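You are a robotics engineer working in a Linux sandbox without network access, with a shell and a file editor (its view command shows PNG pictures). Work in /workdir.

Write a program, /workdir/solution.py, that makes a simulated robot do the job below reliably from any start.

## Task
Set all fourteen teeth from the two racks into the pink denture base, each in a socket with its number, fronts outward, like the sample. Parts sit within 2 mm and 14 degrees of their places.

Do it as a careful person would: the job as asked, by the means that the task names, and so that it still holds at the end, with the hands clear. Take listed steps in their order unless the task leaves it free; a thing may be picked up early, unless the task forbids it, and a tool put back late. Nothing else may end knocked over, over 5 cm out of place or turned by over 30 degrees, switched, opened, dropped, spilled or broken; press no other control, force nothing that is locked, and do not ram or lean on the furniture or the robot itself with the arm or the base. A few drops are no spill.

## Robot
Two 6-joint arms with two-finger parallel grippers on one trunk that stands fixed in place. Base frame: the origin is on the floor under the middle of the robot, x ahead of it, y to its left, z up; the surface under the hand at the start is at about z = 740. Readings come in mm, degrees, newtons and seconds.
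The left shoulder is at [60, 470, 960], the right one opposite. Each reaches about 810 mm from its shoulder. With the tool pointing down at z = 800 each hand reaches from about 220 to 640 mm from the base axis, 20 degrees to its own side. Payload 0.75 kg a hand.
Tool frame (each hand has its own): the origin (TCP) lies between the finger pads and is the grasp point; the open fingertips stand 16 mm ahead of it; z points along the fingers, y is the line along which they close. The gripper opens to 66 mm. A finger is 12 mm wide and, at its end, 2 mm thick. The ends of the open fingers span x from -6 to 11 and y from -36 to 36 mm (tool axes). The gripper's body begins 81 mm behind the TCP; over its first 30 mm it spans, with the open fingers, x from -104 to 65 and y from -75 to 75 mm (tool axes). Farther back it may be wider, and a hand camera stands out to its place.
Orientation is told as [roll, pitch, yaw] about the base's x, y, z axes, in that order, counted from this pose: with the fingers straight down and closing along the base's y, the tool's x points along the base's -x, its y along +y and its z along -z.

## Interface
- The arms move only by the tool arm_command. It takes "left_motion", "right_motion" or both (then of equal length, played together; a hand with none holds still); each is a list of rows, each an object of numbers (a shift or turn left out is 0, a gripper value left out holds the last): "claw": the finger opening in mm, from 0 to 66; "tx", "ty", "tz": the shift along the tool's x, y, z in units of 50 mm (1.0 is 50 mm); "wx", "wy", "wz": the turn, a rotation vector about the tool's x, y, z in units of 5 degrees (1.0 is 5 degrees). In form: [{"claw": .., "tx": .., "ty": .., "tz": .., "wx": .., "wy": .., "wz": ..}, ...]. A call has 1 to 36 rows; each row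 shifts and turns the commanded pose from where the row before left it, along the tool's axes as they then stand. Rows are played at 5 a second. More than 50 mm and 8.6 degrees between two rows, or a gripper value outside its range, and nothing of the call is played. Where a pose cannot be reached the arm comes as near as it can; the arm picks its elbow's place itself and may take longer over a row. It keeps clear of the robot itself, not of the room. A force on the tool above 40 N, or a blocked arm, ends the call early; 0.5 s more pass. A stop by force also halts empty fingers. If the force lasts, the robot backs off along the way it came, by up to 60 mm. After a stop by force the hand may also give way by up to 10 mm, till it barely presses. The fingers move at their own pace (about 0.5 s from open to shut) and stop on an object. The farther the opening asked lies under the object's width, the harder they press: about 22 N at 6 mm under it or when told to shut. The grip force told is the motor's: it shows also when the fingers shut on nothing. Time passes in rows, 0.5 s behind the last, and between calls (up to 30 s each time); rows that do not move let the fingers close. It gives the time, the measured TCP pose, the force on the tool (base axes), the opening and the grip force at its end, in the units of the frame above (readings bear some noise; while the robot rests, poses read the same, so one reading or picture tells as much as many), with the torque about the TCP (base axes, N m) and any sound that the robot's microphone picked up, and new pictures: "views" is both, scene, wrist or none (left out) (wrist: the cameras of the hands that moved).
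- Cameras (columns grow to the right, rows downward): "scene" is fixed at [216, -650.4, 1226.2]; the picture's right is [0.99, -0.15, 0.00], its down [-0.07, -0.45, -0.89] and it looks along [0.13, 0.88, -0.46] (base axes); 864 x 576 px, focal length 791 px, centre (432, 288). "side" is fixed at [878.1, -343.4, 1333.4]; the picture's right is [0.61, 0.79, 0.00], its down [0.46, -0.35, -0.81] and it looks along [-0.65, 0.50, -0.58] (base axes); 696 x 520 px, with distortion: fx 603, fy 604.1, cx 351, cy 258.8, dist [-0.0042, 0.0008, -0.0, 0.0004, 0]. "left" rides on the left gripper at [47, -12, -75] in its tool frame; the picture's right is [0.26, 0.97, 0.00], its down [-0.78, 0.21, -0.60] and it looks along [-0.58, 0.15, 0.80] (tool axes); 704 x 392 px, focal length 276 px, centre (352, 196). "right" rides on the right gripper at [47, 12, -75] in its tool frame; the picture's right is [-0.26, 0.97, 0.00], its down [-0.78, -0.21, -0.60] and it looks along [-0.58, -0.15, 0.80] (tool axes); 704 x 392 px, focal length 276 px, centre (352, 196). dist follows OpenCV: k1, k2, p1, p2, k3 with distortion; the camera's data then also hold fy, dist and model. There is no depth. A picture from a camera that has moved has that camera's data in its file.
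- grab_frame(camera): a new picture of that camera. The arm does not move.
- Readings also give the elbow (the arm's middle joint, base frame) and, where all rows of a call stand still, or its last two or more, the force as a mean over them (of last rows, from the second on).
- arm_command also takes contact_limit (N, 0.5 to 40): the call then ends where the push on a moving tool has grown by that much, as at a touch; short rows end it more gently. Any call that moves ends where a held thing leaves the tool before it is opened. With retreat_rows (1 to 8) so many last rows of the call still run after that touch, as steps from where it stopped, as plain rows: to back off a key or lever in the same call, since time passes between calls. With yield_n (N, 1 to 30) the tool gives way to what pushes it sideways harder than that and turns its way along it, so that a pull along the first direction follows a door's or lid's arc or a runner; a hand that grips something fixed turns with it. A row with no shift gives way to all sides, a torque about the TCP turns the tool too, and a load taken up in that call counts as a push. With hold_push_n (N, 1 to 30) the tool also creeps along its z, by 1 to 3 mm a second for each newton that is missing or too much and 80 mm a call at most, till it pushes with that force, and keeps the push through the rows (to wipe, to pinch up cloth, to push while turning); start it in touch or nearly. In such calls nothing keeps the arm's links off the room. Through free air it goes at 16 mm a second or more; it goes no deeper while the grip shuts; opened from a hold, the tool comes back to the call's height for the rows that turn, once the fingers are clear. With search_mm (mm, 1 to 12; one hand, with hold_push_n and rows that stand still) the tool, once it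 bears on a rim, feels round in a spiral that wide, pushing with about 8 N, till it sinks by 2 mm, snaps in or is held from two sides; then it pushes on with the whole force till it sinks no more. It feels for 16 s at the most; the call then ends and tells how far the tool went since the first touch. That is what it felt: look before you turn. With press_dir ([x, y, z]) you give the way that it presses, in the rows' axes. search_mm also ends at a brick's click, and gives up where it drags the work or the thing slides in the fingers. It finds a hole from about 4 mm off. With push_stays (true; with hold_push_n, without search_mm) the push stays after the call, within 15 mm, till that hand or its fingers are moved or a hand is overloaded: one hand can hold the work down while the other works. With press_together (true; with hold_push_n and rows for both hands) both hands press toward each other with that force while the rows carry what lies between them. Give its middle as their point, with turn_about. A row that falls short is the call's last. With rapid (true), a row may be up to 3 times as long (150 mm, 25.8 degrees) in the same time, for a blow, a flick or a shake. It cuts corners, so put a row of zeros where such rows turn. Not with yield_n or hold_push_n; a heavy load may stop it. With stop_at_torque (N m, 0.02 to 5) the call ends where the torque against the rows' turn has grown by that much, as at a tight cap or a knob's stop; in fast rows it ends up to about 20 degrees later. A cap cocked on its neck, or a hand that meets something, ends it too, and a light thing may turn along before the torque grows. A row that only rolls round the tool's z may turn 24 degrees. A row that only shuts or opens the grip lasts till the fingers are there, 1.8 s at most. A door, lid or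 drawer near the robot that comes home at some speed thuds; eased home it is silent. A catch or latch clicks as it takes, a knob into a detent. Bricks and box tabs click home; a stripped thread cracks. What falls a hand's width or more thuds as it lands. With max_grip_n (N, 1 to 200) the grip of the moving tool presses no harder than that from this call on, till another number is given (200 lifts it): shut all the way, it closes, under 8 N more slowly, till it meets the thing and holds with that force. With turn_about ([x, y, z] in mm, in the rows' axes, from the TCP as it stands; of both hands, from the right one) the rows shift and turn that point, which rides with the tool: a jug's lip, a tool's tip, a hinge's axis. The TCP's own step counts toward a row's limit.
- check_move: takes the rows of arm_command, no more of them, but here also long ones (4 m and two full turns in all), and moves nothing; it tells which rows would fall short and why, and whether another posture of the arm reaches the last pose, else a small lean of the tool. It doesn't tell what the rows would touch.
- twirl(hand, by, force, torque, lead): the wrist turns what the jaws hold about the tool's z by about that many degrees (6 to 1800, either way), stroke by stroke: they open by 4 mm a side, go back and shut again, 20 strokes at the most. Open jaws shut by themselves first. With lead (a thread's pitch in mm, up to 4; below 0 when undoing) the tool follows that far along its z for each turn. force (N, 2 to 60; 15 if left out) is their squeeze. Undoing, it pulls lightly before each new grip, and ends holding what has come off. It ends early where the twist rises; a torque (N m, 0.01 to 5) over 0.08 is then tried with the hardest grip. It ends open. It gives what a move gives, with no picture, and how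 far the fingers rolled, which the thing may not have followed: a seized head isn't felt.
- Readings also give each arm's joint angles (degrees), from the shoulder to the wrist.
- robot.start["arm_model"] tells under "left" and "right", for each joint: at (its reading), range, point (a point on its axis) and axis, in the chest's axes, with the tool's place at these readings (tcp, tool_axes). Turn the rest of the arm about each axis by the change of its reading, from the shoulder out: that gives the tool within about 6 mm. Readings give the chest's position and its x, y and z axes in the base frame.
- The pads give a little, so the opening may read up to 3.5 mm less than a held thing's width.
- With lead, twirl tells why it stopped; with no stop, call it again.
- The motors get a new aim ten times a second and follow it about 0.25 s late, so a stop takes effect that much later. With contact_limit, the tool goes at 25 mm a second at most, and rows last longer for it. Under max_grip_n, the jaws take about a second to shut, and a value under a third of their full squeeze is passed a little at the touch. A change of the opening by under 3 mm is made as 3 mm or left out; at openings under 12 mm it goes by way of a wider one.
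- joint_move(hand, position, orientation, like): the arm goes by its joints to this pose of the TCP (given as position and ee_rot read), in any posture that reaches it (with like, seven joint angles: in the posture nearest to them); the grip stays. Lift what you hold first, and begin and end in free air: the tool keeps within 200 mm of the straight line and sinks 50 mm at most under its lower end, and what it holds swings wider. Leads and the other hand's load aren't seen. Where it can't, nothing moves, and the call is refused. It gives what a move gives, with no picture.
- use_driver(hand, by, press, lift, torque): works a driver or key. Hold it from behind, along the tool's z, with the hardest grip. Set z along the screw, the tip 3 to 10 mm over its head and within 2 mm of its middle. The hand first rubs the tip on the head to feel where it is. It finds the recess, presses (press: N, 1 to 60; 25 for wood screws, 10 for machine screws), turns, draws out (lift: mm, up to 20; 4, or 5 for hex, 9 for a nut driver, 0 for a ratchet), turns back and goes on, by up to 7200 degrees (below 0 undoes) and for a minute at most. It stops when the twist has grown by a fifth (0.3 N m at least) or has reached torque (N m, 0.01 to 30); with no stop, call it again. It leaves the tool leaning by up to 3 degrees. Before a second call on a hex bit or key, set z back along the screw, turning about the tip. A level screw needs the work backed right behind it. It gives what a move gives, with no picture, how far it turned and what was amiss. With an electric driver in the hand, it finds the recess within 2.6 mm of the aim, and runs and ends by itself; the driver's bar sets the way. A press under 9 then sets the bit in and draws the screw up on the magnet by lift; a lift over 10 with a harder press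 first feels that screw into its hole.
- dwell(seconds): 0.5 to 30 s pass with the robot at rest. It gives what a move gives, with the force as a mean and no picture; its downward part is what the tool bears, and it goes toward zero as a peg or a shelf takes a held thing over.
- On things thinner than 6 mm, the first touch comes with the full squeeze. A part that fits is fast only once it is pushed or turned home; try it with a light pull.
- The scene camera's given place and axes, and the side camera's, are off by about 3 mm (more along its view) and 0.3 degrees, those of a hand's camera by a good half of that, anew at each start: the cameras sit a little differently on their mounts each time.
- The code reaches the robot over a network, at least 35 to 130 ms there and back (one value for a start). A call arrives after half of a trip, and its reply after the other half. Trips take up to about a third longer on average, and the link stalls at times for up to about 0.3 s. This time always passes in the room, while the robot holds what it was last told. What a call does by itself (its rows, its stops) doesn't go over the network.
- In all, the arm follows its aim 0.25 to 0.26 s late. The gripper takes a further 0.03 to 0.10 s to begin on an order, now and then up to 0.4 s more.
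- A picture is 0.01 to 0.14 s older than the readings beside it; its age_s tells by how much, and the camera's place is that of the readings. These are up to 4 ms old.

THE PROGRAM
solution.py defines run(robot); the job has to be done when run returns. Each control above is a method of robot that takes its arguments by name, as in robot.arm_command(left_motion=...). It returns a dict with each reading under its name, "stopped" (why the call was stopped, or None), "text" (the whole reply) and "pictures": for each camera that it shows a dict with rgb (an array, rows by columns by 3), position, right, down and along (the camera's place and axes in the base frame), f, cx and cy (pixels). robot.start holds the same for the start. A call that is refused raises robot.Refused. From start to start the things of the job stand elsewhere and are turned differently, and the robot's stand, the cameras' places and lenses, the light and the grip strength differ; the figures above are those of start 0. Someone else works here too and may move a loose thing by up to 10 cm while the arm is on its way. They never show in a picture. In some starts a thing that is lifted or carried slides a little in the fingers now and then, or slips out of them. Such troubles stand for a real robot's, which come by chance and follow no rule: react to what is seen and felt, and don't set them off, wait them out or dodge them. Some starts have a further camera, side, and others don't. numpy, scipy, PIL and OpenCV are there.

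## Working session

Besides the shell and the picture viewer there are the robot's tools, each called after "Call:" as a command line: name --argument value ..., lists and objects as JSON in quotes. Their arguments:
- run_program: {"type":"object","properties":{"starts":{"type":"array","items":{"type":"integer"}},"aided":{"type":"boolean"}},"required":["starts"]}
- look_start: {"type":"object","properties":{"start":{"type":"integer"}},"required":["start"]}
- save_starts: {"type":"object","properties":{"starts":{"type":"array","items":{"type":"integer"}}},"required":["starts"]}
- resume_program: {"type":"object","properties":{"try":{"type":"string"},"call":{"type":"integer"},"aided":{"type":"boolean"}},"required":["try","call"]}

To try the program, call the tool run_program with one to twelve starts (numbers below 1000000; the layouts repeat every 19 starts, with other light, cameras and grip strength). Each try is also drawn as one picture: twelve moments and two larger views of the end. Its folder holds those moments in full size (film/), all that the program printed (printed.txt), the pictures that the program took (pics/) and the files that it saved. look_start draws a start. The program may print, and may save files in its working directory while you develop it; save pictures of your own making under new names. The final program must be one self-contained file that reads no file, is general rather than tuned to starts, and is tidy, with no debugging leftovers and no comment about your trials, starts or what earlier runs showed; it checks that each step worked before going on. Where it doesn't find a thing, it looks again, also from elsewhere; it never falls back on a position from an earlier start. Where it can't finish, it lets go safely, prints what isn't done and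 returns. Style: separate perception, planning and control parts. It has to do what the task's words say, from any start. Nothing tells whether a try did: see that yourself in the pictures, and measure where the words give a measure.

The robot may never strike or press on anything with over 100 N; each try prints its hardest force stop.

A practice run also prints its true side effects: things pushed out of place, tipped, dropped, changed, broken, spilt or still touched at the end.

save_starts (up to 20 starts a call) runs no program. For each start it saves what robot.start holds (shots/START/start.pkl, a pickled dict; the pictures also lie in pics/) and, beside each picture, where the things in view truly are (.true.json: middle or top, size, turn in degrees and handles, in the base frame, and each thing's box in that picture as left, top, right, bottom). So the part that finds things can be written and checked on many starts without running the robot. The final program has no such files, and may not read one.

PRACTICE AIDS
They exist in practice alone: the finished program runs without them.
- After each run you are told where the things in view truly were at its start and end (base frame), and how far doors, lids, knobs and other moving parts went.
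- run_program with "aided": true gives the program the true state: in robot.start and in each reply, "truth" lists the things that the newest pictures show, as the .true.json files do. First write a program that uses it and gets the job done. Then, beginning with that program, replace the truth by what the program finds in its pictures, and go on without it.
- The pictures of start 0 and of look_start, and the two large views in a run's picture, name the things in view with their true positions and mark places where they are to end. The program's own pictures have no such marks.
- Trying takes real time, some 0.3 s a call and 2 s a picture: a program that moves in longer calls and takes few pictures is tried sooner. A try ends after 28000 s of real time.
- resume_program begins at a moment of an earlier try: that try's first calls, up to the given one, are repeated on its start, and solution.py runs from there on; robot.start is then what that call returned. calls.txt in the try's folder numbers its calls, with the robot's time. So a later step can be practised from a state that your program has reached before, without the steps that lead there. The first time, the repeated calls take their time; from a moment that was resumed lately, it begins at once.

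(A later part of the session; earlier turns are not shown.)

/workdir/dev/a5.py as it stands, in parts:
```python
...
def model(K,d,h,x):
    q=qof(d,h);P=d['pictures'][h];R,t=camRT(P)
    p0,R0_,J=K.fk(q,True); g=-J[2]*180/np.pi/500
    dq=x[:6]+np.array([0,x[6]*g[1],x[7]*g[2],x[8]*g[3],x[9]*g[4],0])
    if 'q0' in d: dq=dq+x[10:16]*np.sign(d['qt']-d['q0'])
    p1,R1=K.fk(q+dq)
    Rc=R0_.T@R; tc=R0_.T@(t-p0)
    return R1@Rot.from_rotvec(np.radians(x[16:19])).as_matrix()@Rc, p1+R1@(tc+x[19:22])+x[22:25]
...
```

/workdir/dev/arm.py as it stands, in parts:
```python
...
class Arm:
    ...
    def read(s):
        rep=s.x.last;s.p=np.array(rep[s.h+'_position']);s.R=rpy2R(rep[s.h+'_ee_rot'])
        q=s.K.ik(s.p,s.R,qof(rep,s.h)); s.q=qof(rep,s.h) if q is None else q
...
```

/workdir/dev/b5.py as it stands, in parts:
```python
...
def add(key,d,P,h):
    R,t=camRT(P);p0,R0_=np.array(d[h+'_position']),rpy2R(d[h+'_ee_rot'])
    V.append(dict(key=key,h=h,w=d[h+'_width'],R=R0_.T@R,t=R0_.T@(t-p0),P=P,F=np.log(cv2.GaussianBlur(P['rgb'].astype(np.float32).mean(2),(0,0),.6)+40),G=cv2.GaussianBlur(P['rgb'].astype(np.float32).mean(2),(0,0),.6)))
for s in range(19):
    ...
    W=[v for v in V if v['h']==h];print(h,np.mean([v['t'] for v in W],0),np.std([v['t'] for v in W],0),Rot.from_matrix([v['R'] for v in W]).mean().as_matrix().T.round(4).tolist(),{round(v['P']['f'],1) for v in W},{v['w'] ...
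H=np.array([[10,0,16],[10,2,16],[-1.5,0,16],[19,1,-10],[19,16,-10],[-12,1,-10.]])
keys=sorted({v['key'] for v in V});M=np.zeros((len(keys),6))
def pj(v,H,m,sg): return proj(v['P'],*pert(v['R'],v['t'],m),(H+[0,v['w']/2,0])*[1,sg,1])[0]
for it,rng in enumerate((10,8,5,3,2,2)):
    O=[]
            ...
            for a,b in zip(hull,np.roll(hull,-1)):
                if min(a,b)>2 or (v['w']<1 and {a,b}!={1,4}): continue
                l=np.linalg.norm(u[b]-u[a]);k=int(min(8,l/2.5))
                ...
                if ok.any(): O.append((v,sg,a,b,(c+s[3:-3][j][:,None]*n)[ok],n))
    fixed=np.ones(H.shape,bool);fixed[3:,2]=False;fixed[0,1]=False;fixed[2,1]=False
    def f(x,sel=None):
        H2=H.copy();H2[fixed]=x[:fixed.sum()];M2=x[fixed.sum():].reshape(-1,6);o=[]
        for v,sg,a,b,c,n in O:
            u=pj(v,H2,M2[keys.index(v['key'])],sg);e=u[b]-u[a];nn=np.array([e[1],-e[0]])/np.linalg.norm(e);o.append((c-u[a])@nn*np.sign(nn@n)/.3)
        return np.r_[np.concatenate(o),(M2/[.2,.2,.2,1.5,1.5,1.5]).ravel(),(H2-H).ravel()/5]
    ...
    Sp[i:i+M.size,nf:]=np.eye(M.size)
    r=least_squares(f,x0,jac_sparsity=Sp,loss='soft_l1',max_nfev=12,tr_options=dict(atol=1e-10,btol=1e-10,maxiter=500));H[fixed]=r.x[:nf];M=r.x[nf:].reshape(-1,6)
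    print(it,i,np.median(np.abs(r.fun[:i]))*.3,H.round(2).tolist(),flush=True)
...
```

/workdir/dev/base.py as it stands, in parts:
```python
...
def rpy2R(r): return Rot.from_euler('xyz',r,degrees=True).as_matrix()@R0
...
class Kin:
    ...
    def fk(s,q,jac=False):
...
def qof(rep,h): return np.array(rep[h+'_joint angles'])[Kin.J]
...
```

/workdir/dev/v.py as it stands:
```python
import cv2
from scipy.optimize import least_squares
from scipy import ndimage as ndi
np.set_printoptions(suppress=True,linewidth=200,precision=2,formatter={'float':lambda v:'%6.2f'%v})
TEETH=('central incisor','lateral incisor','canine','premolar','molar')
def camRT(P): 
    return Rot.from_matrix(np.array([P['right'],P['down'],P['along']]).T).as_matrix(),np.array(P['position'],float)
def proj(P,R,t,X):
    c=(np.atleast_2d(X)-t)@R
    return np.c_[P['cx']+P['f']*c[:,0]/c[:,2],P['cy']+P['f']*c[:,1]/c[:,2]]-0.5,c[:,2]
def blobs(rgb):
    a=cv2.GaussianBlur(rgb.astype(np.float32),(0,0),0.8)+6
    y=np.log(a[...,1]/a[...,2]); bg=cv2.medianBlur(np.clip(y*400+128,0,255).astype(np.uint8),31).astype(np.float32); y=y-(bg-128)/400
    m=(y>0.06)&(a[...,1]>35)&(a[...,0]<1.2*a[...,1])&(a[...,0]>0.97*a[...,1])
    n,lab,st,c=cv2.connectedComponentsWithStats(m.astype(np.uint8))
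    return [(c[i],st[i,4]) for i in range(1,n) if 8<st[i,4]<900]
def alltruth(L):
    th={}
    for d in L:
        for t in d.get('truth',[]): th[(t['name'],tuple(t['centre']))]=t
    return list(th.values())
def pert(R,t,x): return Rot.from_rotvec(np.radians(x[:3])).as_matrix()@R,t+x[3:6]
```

View /workdir/out/a.png

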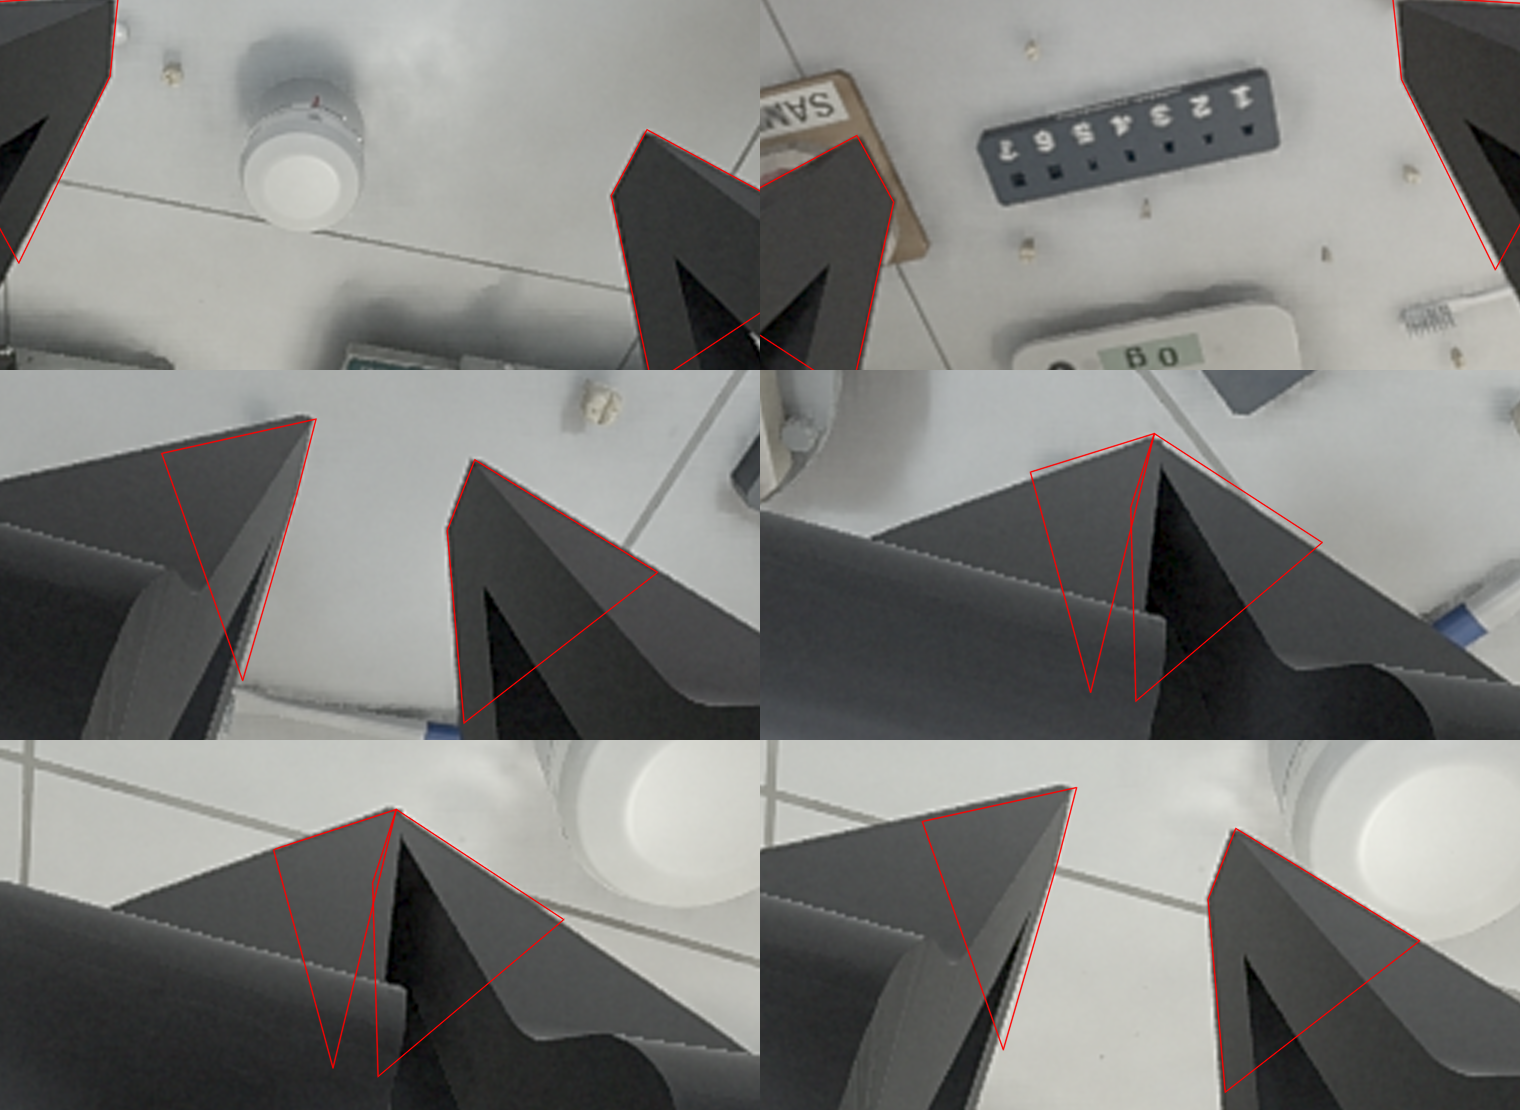

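```bash
cd /workdir; cat > dev/b6.py <<'E'
exec(open('dev/base.py').read());exec(open('dev/v.py').read())
def mount(d,P,h):
    R,t=camRT(P);p0,R0_=np.array(d[h+'_position']),rpy2R(d[h+'_ee_rot']);return np.r_[R0_.T@(t-p0),Rot.from_matrix(R0_.T@R).as_euler('xyz',degrees=True)]
for s in range(8):
    d=pickle.load(open(f'shots/{s}/start.pkl','rb'));print(s,mount(d,d['pictures']['left'],'left'),mount(d,d['pictures']['right'],'right'))
L=pickle.load(open('runs/007_start0/log.pkl','rb'))
for i,d in enumerate(L[:200]):
    if 'left' in d['pictures'] and 'left_position' in d:
        P=d['pictures']['left'];G=P['rgb'].astype(float).mean(2);m=G[140:175,335:375]<(G[135:145,335:375].mean()+50)/2;r=np.argmax(m.any(1))
        print(i,d['tag'],mount(d,P,'left'),d['left_width'],P['age_s'],r+140,np.nonzero(m[r+1])[0].mean()+335 if m.any() else '')
E
python3 dev/b6.py
```

```text
0 [ 46.64 -13.39 -75.47 -36.61  -0.01  75.15] [ 46.63  12.57 -75.84 -36.58   0.02 104.75]
1 [ 46.56 -13.17 -75.49 -36.62  -0.10  75.13] [ 46.60  13.19 -75.62 -36.62  -0.13 104.73]
2 [ 47.70 -13.43 -75.29 -36.65  -0.01  75.16] [ 46.46  11.88 -75.75 -36.58   0.02 104.85]
3 [ 48.29 -12.34 -75.14 -36.61  -0.04  75.25] [ 47.14  11.49 -76.02 -36.60   0.04 104.92]
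4 [ 48.27 -12.72 -75.14 -36.58   0.07  75.08] [ 47.14  11.75 -75.94 -36.54   0.12 104.74]
5 [ 47.09 -13.51 -75.20 -36.64  -0.08  75.06] [ 46.33  12.41 -75.81 -36.62  -0.01 104.72]
6 [ 48.33 -12.46 -75.07 -36.71  -0.03  75.08] [ 47.21  12.02 -75.68 -36.68   0.04 104.79]
7 [ 48.11 -12.09 -75.53 -36.59  -0.08  75.26] [ 47.54  12.16 -75.54 -36.69  -0.04 104.93]
0 start [ 46.64 -13.39 -75.47 -36.61  -0.01  75.15] 66.0 0.027 140 338.5
6 over [ 47.08 -13.20 -75.27 -36.60  -0.02  75.12] 19.9 0.037 140 
7 pre [ 46.60 -13.49 -75.53 -36.59   0.07  75.06] 19.9 0.015 140 346.8
16 grip [ 46.74 -13.39 -75.11 -36.55   0.08  75.13] 3.4 0.032 140 354.35483870967744
17 lift [ 46.86 -13.36 -75.39 -36.62  -0.03  75.12] 3.4 0.041 140 354.35483870967744
47 open [ 47.07 -13.16 -75.48 -36.60   0.02  75.10] 20.2 0.03 140 353.375
49 over [ 46.29 -12.15 -74.98 -36.61   0.02  75.07] 20.2 0.041 140 
50 pre [ 46.32 -12.34 -75.50 -36.64  -0.07  75.08] 20.2 0.029 140 347.5
59 grip [ 46.33 -12.02 -75.26 -36.61  -0.03  75.08] 3.8 0.032 140 354.3103448275862
60 lift [ 46.45 -12.40 -75.28 -36.59  -0.07  75.10] 3.8 0.031 140 354.3103448275862
90 open [ 46.29 -12.15 -75.57 -36.60  -0.01  75.17] 19.7 0.03 140 356.2
92 over [ 46.69 -11.91 -75.11 -36.63  -0.09  75.09] 19.7 0.037 145 nan
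93 pre [ 46.31 -11.95 -75.33 -36.62   0.01  75.09] 19.7 0.035 140 355.0
101 grip [ 46.52 -11.71 -75.14 -36.64   0.01  75.14] 7.2 0.028 140 354.03846153846155
102 lift [ 46.57 -11.28 -75.06 -36.66  -0.03  75.08] 7.2 0.027 140 354.04761904761904
132 open [ 46.40 -11.92 -75.40 -36.60  -0.07  75.09] 19.9 0.041 140 367.0
134 over [ 46.24 -12.74 -75.24 -36.56  -0.05  75.16] 19.9 0.027 150 336.5
135 pre [ 46.56 -12.87 -75.16 -36.63   0.03  75.12] 19.9 0.022 144 369.0
144 grip [ 46.34 -12.96 -75.20 -36.57   0.04  75.07] 0.0 0.02 140 352.5
145 lift [ 46.34 -12.69 -75.32 -36.56   0.01  75.14] 0.0 0.019 140 352.0
161 open [ 46.35 -13.12 -75.11 -36.64   0.01  75.09] 19.9 0.017 140 347.5
163 over [ 46.37 -12.66 -75.13 -36.61  -0.04  75.06] 19.9 0.035 140 366.0
164 pre [ 46.19 -12.69 -75.43 -36.61   0.02  75.10] 19.9 0.044 140 
173 grip [ 45.99 -12.47 -75.51 -36.57  -0.06  75.11] 0.0 0.019 140 352.0
174 lift [ 46.22 -12.48 -75.31 -36.60   0.00  75.17] 0.0 0.018 140 352.0/workdir/dev/b6.py:10: RuntimeWarning: Mean of empty slice.
  print(i,d['tag'],mount(d,P,'left'),d['left_width'],P['age_s'],r+140,np.nonzero(m[r+1])[0].mean()+335 if m.any() else '')
numpy/_core/_methods.py:144: RuntimeWarning: invalid value encountered in scalar divide
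  ret = ret.dtype.type(ret / rcount)
```

```bash
cd /workdir; cat > dev/b6.py <<'E'
exec(open('dev/base.py').read());exec(open('dev/v.py').read())
for run in('005_start0','005_start6','005_start7','007_start0','008_start7'):
  L=pickle.load(open(f'runs/{run}/log.pkl','rb'))
  for h in('left','right'):
    K=Kin(L[0]['arm_model'][h],np.array([0,0,960.]));E=[];A=[];B=[];M=[]
    for d in L:
        if 'left_position' not in d: continue
        p,R=K.fk(qof(d,h));p0,R0_=np.array(d[h+'_position']),rpy2R(d[h+'_ee_rot']);E.append(np.r_[p0-p,np.degrees(Rot.from_matrix(R0_@R.T).as_rotvec())])
        if h in d['pictures']:
            Rc,t=camRT(d['pictures'][h]);A.append(np.c_[R0_,np.eye(3)]);B.append(t-p0);M.append(R0_.T@Rc)
    E=np.array(E);n=len(E)//2;print(run,h,'read-fk',E[:n].mean(0),E[n:].mean(0)[:3],E.std(0))
    if len(A)>5:
        A=np.vstack(A);B=np.concatenate(B);x=np.linalg.lstsq(A,B,rcond=None)[0];print('     cam mount, world off',x,'res',(A@x-B).reshape(-1,3).std(0),np.degrees((Rot.from_matrix(M)*Rot.from_matrix(M).mean().inv()).as_rotvec().std(0)))
print(L[0]['arm_model']['left']['point'],L[0]['left_position'],[d['chest position'] for d in L[:5]])
E
python3 dev/b6.py
```

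```text
005_start0 left read-fk [  0.04   0.03   0.09   0.01  -0.01  -0.01] [ -0.12   0.03   0.10] [  0.19   0.20   0.27   0.04   0.05   0.05]
     cam mount, world off [ 47.16 -12.50 -75.60   0.32  -0.81  -0.37] res [  0.16   0.15   0.16] [  0.04   0.03   0.03]
005_start0 right read-fk [ -0.01   0.06   0.01   0.01   0.02  -0.04] [ -0.02  -0.03   0.06] [  0.21   0.16   0.28   0.03   0.05   0.06]
     cam mount, world off [ 47.15  12.44 -75.22   0.55   0.29   0.52] res [  0.17   0.15   0.18] [  0.04   0.04   0.03]
005_start6 left read-fk [ -0.02   0.02   0.08   0.00   0.01   0.00] [  0.02  -0.04  -0.01] [  0.23   0.21   0.25   0.04   0.05   0.04]
     cam mount, world off [ 47.13 -12.50 -75.54  -0.97   0.13  -0.30] res [  0.15   0.16   0.16] [  0.05   0.06   0.03]
005_start6 right read-fk [ -0.08   0.04  -0.16   0.01   0.02  -0.02] [  0.04  -0.05  -0.05] [  0.23   0.19   0.28   0.04   0.05   0.05]
     cam mount, world off [ 47.14  12.57 -75.41   0.01  -0.68   0.32] res [  0.16   0.15   0.13] [  0.05   0.04   0.03]
005_start7 left read-fk [ -0.02  -0.07  -0.05  -0.00   0.01  -0.00] [ -0.11  -0.09  -0.07] [  0.24   0.23   0.29   0.04   0.05   0.05]
     cam mount, world off [ 47.11 -12.48 -75.51  -0.87   0.40  -0.27] res [  0.15   0.12   0.14] [  0.07   0.09   0.04]
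005_start7 right read-fk [  0.05   0.09   0.01   0.01  -0.02   0.03] [  0.04   0.04   0.10] [  0.25   0.20   0.24   0.05   0.07   0.06]
     cam mount, world off [ 47.23  12.47 -75.74  -0.22  -0.62  -0.02] res [  0.14   0.16   0.13] [  0.08   0.08   0.03]
007_start0 left read-fk [ -0.00   0.01   0.10  -0.00  -0.00  -0.01] [  0.04   0.09   0.13] [  0.26   0.25   0.33   0.05   0.05   0.05]
     cam mount, world off [ 47.14 -12.52 -77.87   0.34  -0.86  -2.60] res [  0.20   0.13   0.16] [  0.04   0.03   0.03]
007_start0 right read-fk [ -0.01   0.09   0.09   0.01   0.00  -0.01] [ -0.03   0.07   0.10] [  0.26   0.23   0.31   0.05   0.04   0.05]
     cam mount, world off [ 47.09  12.50 -72.11   0.47   0.21   3.60] res [  0.15   0.21   0.20] [  0.02   0.04   0.03]
008_start7 left read-fk [ -0.01   0.01  -0.07   0.00   0.01   0.00] [ -0.00   0.08  -0.10] [  0.21   0.29   0.34   0.04   0.05   0.05]
008_start7 right read-fk [  0.02  -0.08   0.08   0.01  -0.01  -0.01] [ -0.04   0.01   0.05] [  0.23   0.29   0.34   0.04   0.05   0.05]
[[60.0, 470.0, -48.0], [60.0, 470.0, 0.0], [60.0, 470.0, 0.0], [96.7, 441.0, 302.3], [253.4, 317.5, 288.2], [331.7, 255.8, 281.2], [330.9, 256.4, 176.4]] [330.2, 256.8, 1041.3] [[0.0, 0.1, 959.9], [0.0, 0.1, 959.9], [0.0, 0.1, 959.9], [0.0, 0.1, 959.9], [0.0, 0.1, 959.9]]
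```

```bash
cd /workdir; python3 - <<'E'
s=open('dev/b5.py').read()
s=s.replace("R=R0_.T@R,t=R0_.T@(t-p0)","R=Rot.from_euler('xyz',[-36.62,0,75.16 if h=='left' else 104.84],degrees=True).as_matrix(),t=np.array([47.15,-12.5 if h=='left' else 12.5,-75.5])")
s=s.replace("H=np.array([[10,0,16],[10,2,16],[-1.5,0,16],[19,1,-10],[19,16,-10],[-12,1,-10.]])","H=np.array([[9.8,0,16],[9.8,1,16],[-.6,0,16],[14,2.5,-10],[14,14,-10],[-10,2.5,-10.]])")
s=s.replace("fixed[2,1]=False","fixed[2,1]=False;fixed[1,[0,2]]=False;fixed[2,2]=False;fixed[3]=False")
s=s.replace("H2[fixed]=x[:fixed.sum()];","H2[fixed]=x[:fixed.sum()];tie(H2);").replace("H[fixed]=r.x[:nf];","H[fixed]=r.x[:nf];tie(H);")
s=s.replace("for it,rng in","def tie(H): H[1,[0,2]]=H[0,[0,2]];H[2,2]=H[0,2];H[3]=H[4,0],H[5,1],-10\nfor it,rng in")
s=s.replace("{a,b}!={1,4}):","{a,b}!={1,4}) or abs(a-b) not in(3,2) or {a,b}=={1,3}:")
open('dev/b5.py','w').write(s)
E
time python3 dev/b5.py | tail -4
```

```text
3 2243 0.07581493428462202 [[9.23, 0.0, 15.71], [9.23, 1.51, 15.71], [-0.68, 0.0, 15.71], [14.61, 2.34, -10.0], [14.61, 12.04, -10.0], [-9.52, 2.34, -10.0]]
4 2237 0.05498979837046401 [[9.22, 0.0, 15.71], [9.22, 1.53, 15.71], [-0.69, 0.0, 15.71], [14.62, 2.32, -10.0], [14.62, 12.0, -10.0], [-9.49, 2.32, -10.0]]
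5 2238 0.05136533068402052 [[9.21, 0.0, 15.71], [9.21, 1.54, 15.71], [-0.68, 0.0, 15.71], [14.63, 2.31, -10.0], [14.63, 11.98, -10.0], [-9.48, 2.31, -10.0]]
[  0.07   0.09   0.18   1.21   1.04   1.50] [ -0.02  -0.01  -0.05   0.12   0.07  -0.02] [((0, 'left'), array([  0.05,   0.08,  -0.12,   1.35,  -0.15,  -2.67])), ((0, 'right'), array([ -0.12,   0.20,   0.14,   0.88,   0.34,  -1.32])), ((7, 'left'), array([ -0.08,   0.03,  -0.04,   0.11,   1.58,   0.56]))]
real	0m9.696s
user	0m9.018s
sys	0m0.422s
```

View /workdir/out/a.png

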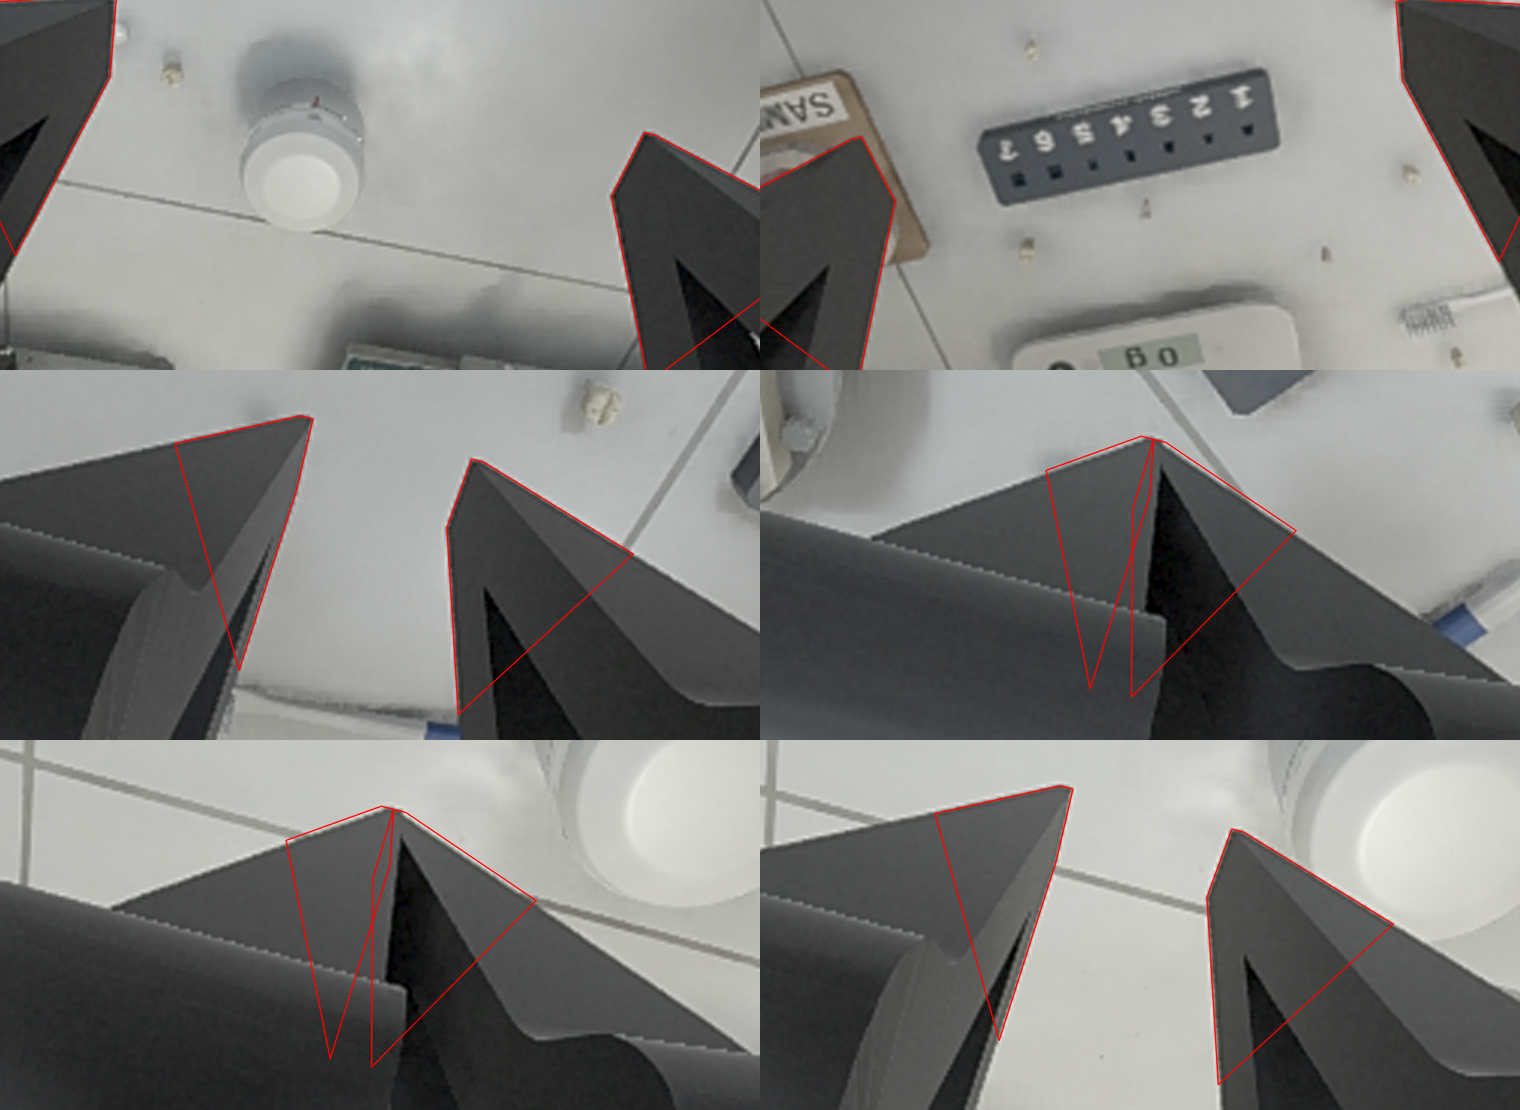

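```bash
cd /workdir; cat > dev/b7.py <<'E'
exec(open('dev/base.py').read());exec(open('dev/v.py').read())
def ortho(P,z,x0,x1,y0,y1,k):
    X,Y=np.meshgrid(np.arange(x1,x0,-1/k),np.arange(y1,y0,-1/k),indexing='ij');u,d=proj(P,*camRT(P),np.c_[X.ravel(),Y.ravel(),np.full(X.size,z)]);u[d<=0]=-9
    u=u.reshape(*X.shape,2).astype(np.float32);return cv2.remap(P['rgb'],u[...,0],u[...,1],cv2.INTER_LINEAR)
rows=[]
for z in(800,833,866):
    r=[]
    for s,c in((0,'scene'),(0,'side'),(12,'side'),(5,'side')):
        im=ortho(pickle.load(open(f'shots/{s}/start.pkl','rb'))['pictures'][c],z,0,350,-200,560,.5);im=((im/255.)**.5*255).astype(np.uint8)
        for x in(100,150,200,250): im[int((350-x)*.5),::4]=255,0,0
        r.append(im)
    rows.append(np.hstack(r))
a=np.vstack(rows)
S,V=pickle.load(open('out/basefit.pkl','rb'));L=pickle.load(open('runs/005_start0/log.pkl','rb'));r=[]
for z in(0,-6,-13):
    acc=[]
    for v in V:
        if v[0]!=0: continue
        P=L[v[1]]['pictures']['left'];X,Y=np.meshgrid(np.arange(-50,50,.2),np.arange(50,-50,-.2));u=proj(P,v[3],v[4],np.c_[X.ravel(),Y.ravel(),np.full(X.size,z)])[0].reshape(500,500,2).astype(np.float32)
        im=cv2.remap(P['rgb'],u[...,0],u[...,1],cv2.INTER_CUBIC).astype(float);im[(u[...,1]<1)|(im.sum(2)<30)]=np.nan;acc.append(im)
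    im=np.nan_to_num(np.nanmedian(acc,0)*1.2).clip(0,255).astype(np.uint8);im[::50,::5]=0,0,255;im[::5,::50]=0,0,255;r.append(im)
b=np.hstack(r);cv2.imwrite('out/a.png',np.vstack([a[:,:1500],b])[...,::-1])
E
python3 dev/b7.py 2>&1 | tail -3
```

```text
/workdir/dev/b7.py:21: RuntimeWarning: All-NaN slice encountered
  im=np.nan_to_num(np.nanmedian(acc,0)*1.2).clip(0,255).astype(np.uint8);im[::50,::5]=0,0,255;im[::5,::50]=0,0,255;r.append(im)
```

View /workdir/out/a.png

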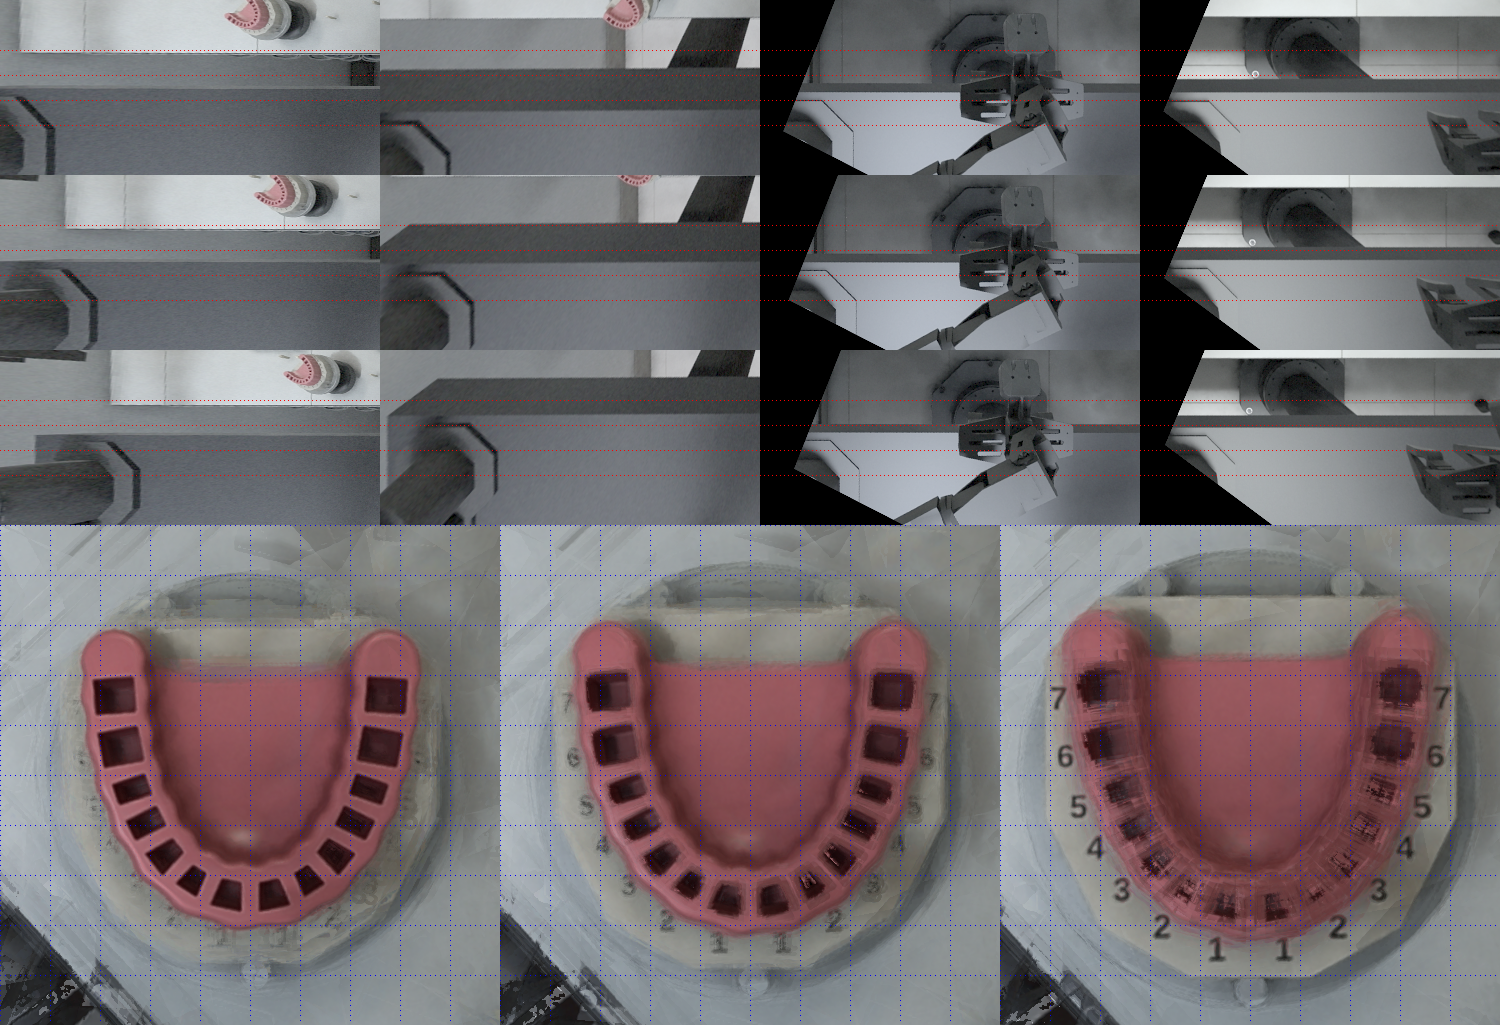

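```bash
mkdir -p /workdir/src; cd /workdir; cat > src/a_head.py <<'E'
"""Set fourteen teeth into the numbered sockets of the pink denture base.

Each arm first calibrates its joints and hand camera against its own fingers, the base and
the teeth.  Every tooth is then recognised by fitting shape models to close views, taken by
the crown, measured again in the fingers, lowered into its socket and checked there.

Units are millimetres and degrees.  A pose is a 4 x 4 matrix.
"""
from dataclasses import dataclass, field
from functools import cached_property

import cv2
import numpy as np
from scipy import ndimage
from scipy.optimize import least_squares, linear_sum_assignment
from scipy.spatial.transform import Rotation

# ======================================================================================
# Geometry
# ======================================================================================

UP = np.array([0.0, 0.0, 1.0])


def pose(rotation=np.eye(3), position=(0, 0, 0)):
    result = np.eye(4)
    result[:3, :3], result[:3, 3] = rotation, position
    return result


def shift(x, y, z):
    return pose(position=(x, y, z))


def turn(axis, degrees):
    """The pose, or for an array of angles the poses, of a turn about 'x', 'y' or 'z'."""
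    angle = np.radians(degrees)
    a, b = {'x': (1, 2), 'y': (2, 0), 'z': (0, 1)}[axis]
    result = np.tile(np.eye(4), np.shape(angle) + (1, 1))
    result[..., a, a] = result[..., b, b] = np.cos(angle)
    result[..., b, a] = np.sin(angle)
    result[..., a, b] = -np.sin(angle)
    return result


def motion(step):
    """The pose of a shift step[:3] with the rotation vector step[3:]."""
    return pose(cv2.Rodrigues(np.radians(np.asarray(step[3:], float)))[0], step[:3])


def step_of(change):
    """The inverse of motion()."""
    return np.r_[change[:3, 3], Rotation.from_matrix(change[:3, :3]).as_rotvec(degrees=True)]


def inverse(frame):
    return pose(frame[:3, :3].T, -frame[:3, 3] @ frame[:3, :3])


def carry(frame, points):
    """Points given in a frame, seen from outside it."""
    return np.asarray(points) @ frame[:3, :3].T + frame[:3, 3]


def standing(x, y, z, yaw):
    return shift(x, y, z) @ turn('z', yaw)


def heading(vector):
    return np.degrees(np.arctan2(vector[1], vector[0]))


def yaw_of(frame):
    return heading((frame[0, 0] + frame[1, 1], frame[1, 0] - frame[0, 1]))


def tilt_of(frame):
    return np.degrees(np.arccos(np.clip(frame[2, 2], -1, 1)))


def wrap(degrees):
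    return (degrees + 180) % 360 - 180


def length(vectors):
    return np.linalg.norm(vectors, axis=-1)


def unit(vectors):
    return vectors / np.maximum(length(vectors), 1e-9)[..., None]


def gap(a, b):
    """The level distance between two points."""
    return length(np.asarray(a)[..., :2] - np.asarray(b)[..., :2])


FINGERS_DOWN = turn('y', 180)


class Chain:
    """One arm's links.  Joints: azimuth, shoulder, elbow, forearm roll, wrist pitch, spin."""

    AXES = 'zyyzyz'
    LOWEST = np.array([-120, -70, 20, -100, 16, -171])
    HIGHEST = np.array([120, 79, 150, 100, 120, 171])

    def __init__(self, model, chest):
        points = np.array(model['point'])
        shoulder, elbow, wrist = points[1], points[3], points[5]
        self.shoulder = shoulder + chest
        self.upper, self.fore = length(elbow - shoulder), length(wrist - elbow)
        self.hand = length(np.array(model['tcp']) - wrist)

    def frames(self, joints):
        """The frames behind the six joints, then the tool's; joints may be an array of rows."""
        frame, frames = shift(*self.shoulder), []
        for index, link in enumerate((0, self.upper, self.fore, 0, 0, self.hand)):
            frames.append(frame @ turn(self.AXES[index], joints[..., index]))
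            frame = frames[-1] @ shift(0, 0, link)
        return frames + [frame]

    def tool(self, joints):
        return self.frames(joints)[-1]

    def jacobian(self, joints, point):
        """How far a point of the tool moves for each degree of each joint: (..., joint, xyz)."""
        *frames, tool = self.frames(joints)
        place = tool[..., :3, :3] @ point + tool[..., :3, 3]
        swings = [np.cross(frame[..., :3, 'xyz'.index(axis)], place - frame[..., :3, 3])
                  for frame, axis in zip(frames, self.AXES)]
        return np.radians(np.stack(swings, axis=-2))

    def levers(self, joints):
        """The lever of the gripper's weight about each joint."""
        return -np.degrees(self.jacobian(joints, np.array([0.0, 0.0, -100.0]))[..., 2])

    def solve(self, tool):
        """The joints for a tool pose; beyond reach, those of the stretched arm."""
        wrist = tool[:3, 3] - self.hand * tool[:3, 2] - self.shoulder
        cosine = (wrist @ wrist - self.upper ** 2 - self.fore ** 2) / (2 * self.upper * self.fore)
        elbow = np.arccos(np.clip(cosine, -1, 1))
        shoulder = (np.arctan2(length(wrist[:2]), wrist[2])
                    - np.arctan2(self.fore * np.sin(elbow), self.upper + self.fore * np.cos(elbow)))
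        arm = np.array([heading(wrist), np.degrees(shoulder), np.degrees(elbow)])
        rest = (turn('z', arm[0]) @ turn('y', arm[1] + arm[2]))[:3, :3].T @ tool[:3, :3]
        return np.r_[arm, heading(rest[:2, 2]), tilt_of(rest), heading((-rest[2, 0], rest[2, 1]))]

    def allows(self, joints, margin=0.0):
        return bool(np.all((joints > self.LOWEST + margin) & (joints < self.HIGHEST - margin)))


E
cat > src/b_parts.py <<'E'
# ======================================================================================
# Shapes of the parts
# ======================================================================================

TABLE_Z = 740.0
BASE_HEIGHT = 64.0      # from the table to the rims of the sockets
BASE_RADIUS = 50.0
ROOT_LENGTH = 8.0

# One side of the arch, sockets 1 to 7, in the base's frame (origin level with the rims,
# front toward -y): x, y, yaw, depth, width at the front and at the back, kind of tooth.
SOCKET_TABLE = (
    (4.33, -23.79, 11.8, 5.66, 6.45, 3.73, 'central incisor'),
    (11.51, -20.85, 33.0, 4.99, 5.01, 2.95, 'lateral incisor'),
    (16.90, -15.87, 51.1, 6.22, 5.55, 3.45, 'canine'),
    (20.88, -9.47, 63.5, 6.83, 4.31, 4.31, 'premolar'),
    (23.70, -2.74, 70.9, 6.83, 4.31, 4.31, 'premolar'),
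    (25.91, 5.77, 79.5, 8.05, 7.10, 7.10, 'molar'),
    (27.14, 15.98, 85.6, 8.05, 7.10, 7.10, 'molar'),
)
GUM_WIDTH = 13.5
GUM_END = (27.5, 23.0)

# One finger, in the tool's frame with y counted from its gripping edge: three corners of the
# tip, then the same three edges further back.
FINGER = np.array([[9.21, 0.0, 15.71], [9.21, 1.54, 15.71], [-0.68, 0.0, 15.71],
                   [14.62, 2.31, -10.0], [14.62, 11.98, -10.0], [-9.48, 2.31, -10.0]])
FINGERTIP = np.array([4.3, 0.0, 15.7])      # the middle between the two tips
WIDE_OPEN = 66.0


def finger_corners(opening, side):
    return (FINGER + [0, opening / 2, 0]) * [1, side, 1]


@dataclass(eq=False)
class Socket:
    name: str
    kind: str
    frame: np.ndarray       # in the base's frame, like the tooth's but level with the rim
    rim: np.ndarray         # four corners, anticlockwise, in the base's frame

    @property
    def seat(self):
        """The pose of a seated tooth in the base's frame."""
        return self.frame @ shift(0, 0, -ROOT_LENGTH)


def make_sockets():
    """The sockets in their order along the arch."""
    sockets = []
    for side, label in ((-1, 'left'), (1, 'right')):
        for number, (x, y, yaw, depth, front, back, kind) in list(enumerate(SOCKET_TABLE, 1))[::side]:
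            frame = standing(side * x, y, 0, side * yaw)
            rim = np.array([[-front, -depth, 0], [front, -depth, 0], [back, depth, 0], [-back, depth, 0]]) / 2
            sockets.append(Socket(f'{number} {label}', kind, frame, carry(frame, rim)))
    return sockets


SOCKETS = make_sockets()


E
cat > src/c_view.py <<'E'
# ======================================================================================
# Perception: cameras and calibration
# ======================================================================================

def camera_pose(picture):
    axes = np.array([picture['right'], picture['down'], picture['along']], float).T
    return pose(Rotation.from_matrix(axes).as_matrix(), picture['position'])


class Calibration:
    """Where the tool and its camera truly are when the motors read certain joint angles."""

    # Expected size of: joint offsets, sag under load, shift of the shoulder, slip of the camera.
    SPREAD = np.array([2, 2, 2, 4, 4, 4] + [0.5] * 4 + [7] * 3 + [1.5] * 3 + [0.2] * 3, float)

    def __init__(self, chain, mount):
        self.chain, self.nominal_mount = chain, mount
        self.values = np.zeros(len(self.SPREAD))

    @property
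    def mount(self):
        return self.nominal_mount @ motion(self.values[13:])

    def joint_errors(self, joints):
        return self.values[:6] + np.r_[0, self.values[6:10], 0] * self.chain.levers(joints) / 500

    def tool(self, joints):
        return shift(*self.values[10:13]) @ self.chain.tool(joints + self.joint_errors(joints))

    def solve(self, tool):
        joints = self.chain.solve(shift(*-self.values[10:13]) @ tool)
        return joints - self.joint_errors(joints - self.values[:6])


class View:
    """A picture and the pose of its camera.  A hand's view also knows the arm's state."""

    def __init__(self, picture, calibration=None, joints=None, opening=None):
        self.rgb = np.asarray(picture['rgb'])
        self.focal = picture['f']
        self.centre = np.array([picture['cx'], picture['cy']]) - 0.5
        self.size = np.array(self.rgb.shape[1::-1])
        self.calibration, self.joints, self.opening = calibration, joints, opening
        self.tool, self.camera = None, camera_pose(picture)
        self.relocate()

    def relocate(self):
        """Take up the calibration as it stands now."""
        if self.calibration:
            self.tool = self.calibration.tool(self.joints)
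            self.camera = self.tool @ self.calibration.mount

    def project(self, points, camera=None):
        camera = self.camera if camera is None else camera
        seen = (np.asarray(points) - camera[:3, 3]) @ camera[:3, :3]
        return self.centre + self.focal * seen[..., :2] / np.maximum(seen[..., 2:], 1e-3)

    def rays(self, pixels):
        slopes = (np.asarray(pixels) - self.centre) / self.focal
        return unit(np.concatenate([slopes, np.ones_like(slopes[..., :1])], -1) @ self.camera[:3, :3].T)

    def on_level(self, pixels, z):
        """Where the rays of some pixels meet a level plane."""
        rays = self.rays(pixels)
        return self.camera[:3, 3] + rays * (z - self.camera[2, 3]) / np.minimum(rays[..., 2:], -1e-3)

    def scale_at(self, point):
        """Pixels for one millimetre at a point."""
        return self.focal / max((point - self.camera[:3, 3]) @ self.camera[:3, 2], 1.0)

    def shows(self, points, border=4):
        """Whether points are in the picture and not behind the hand's own fingers."""
        pixels = self.project(points)
        inside = np.all((pixels > border) & (pixels < self.size - border - 1), axis=-1)
        column, row = np.moveaxis(np.clip(pixels, 0, self.size - 1).astype(int), -1, 0)
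        return inside & ~self.finger_mask[row, column]

    @cached_property
    def finger_mask(self):
        mask = np.zeros(self.rgb.shape[:2], np.uint8)
        for side in (1, -1) if self.calibration else ():
            corners = finger_corners(self.opening, side)
            far_ends = corners[3:] + 1.9 * (corners[3:] - corners[:3])
            outline = self.project(np.vstack([corners, far_ends]), self.calibration.mount)
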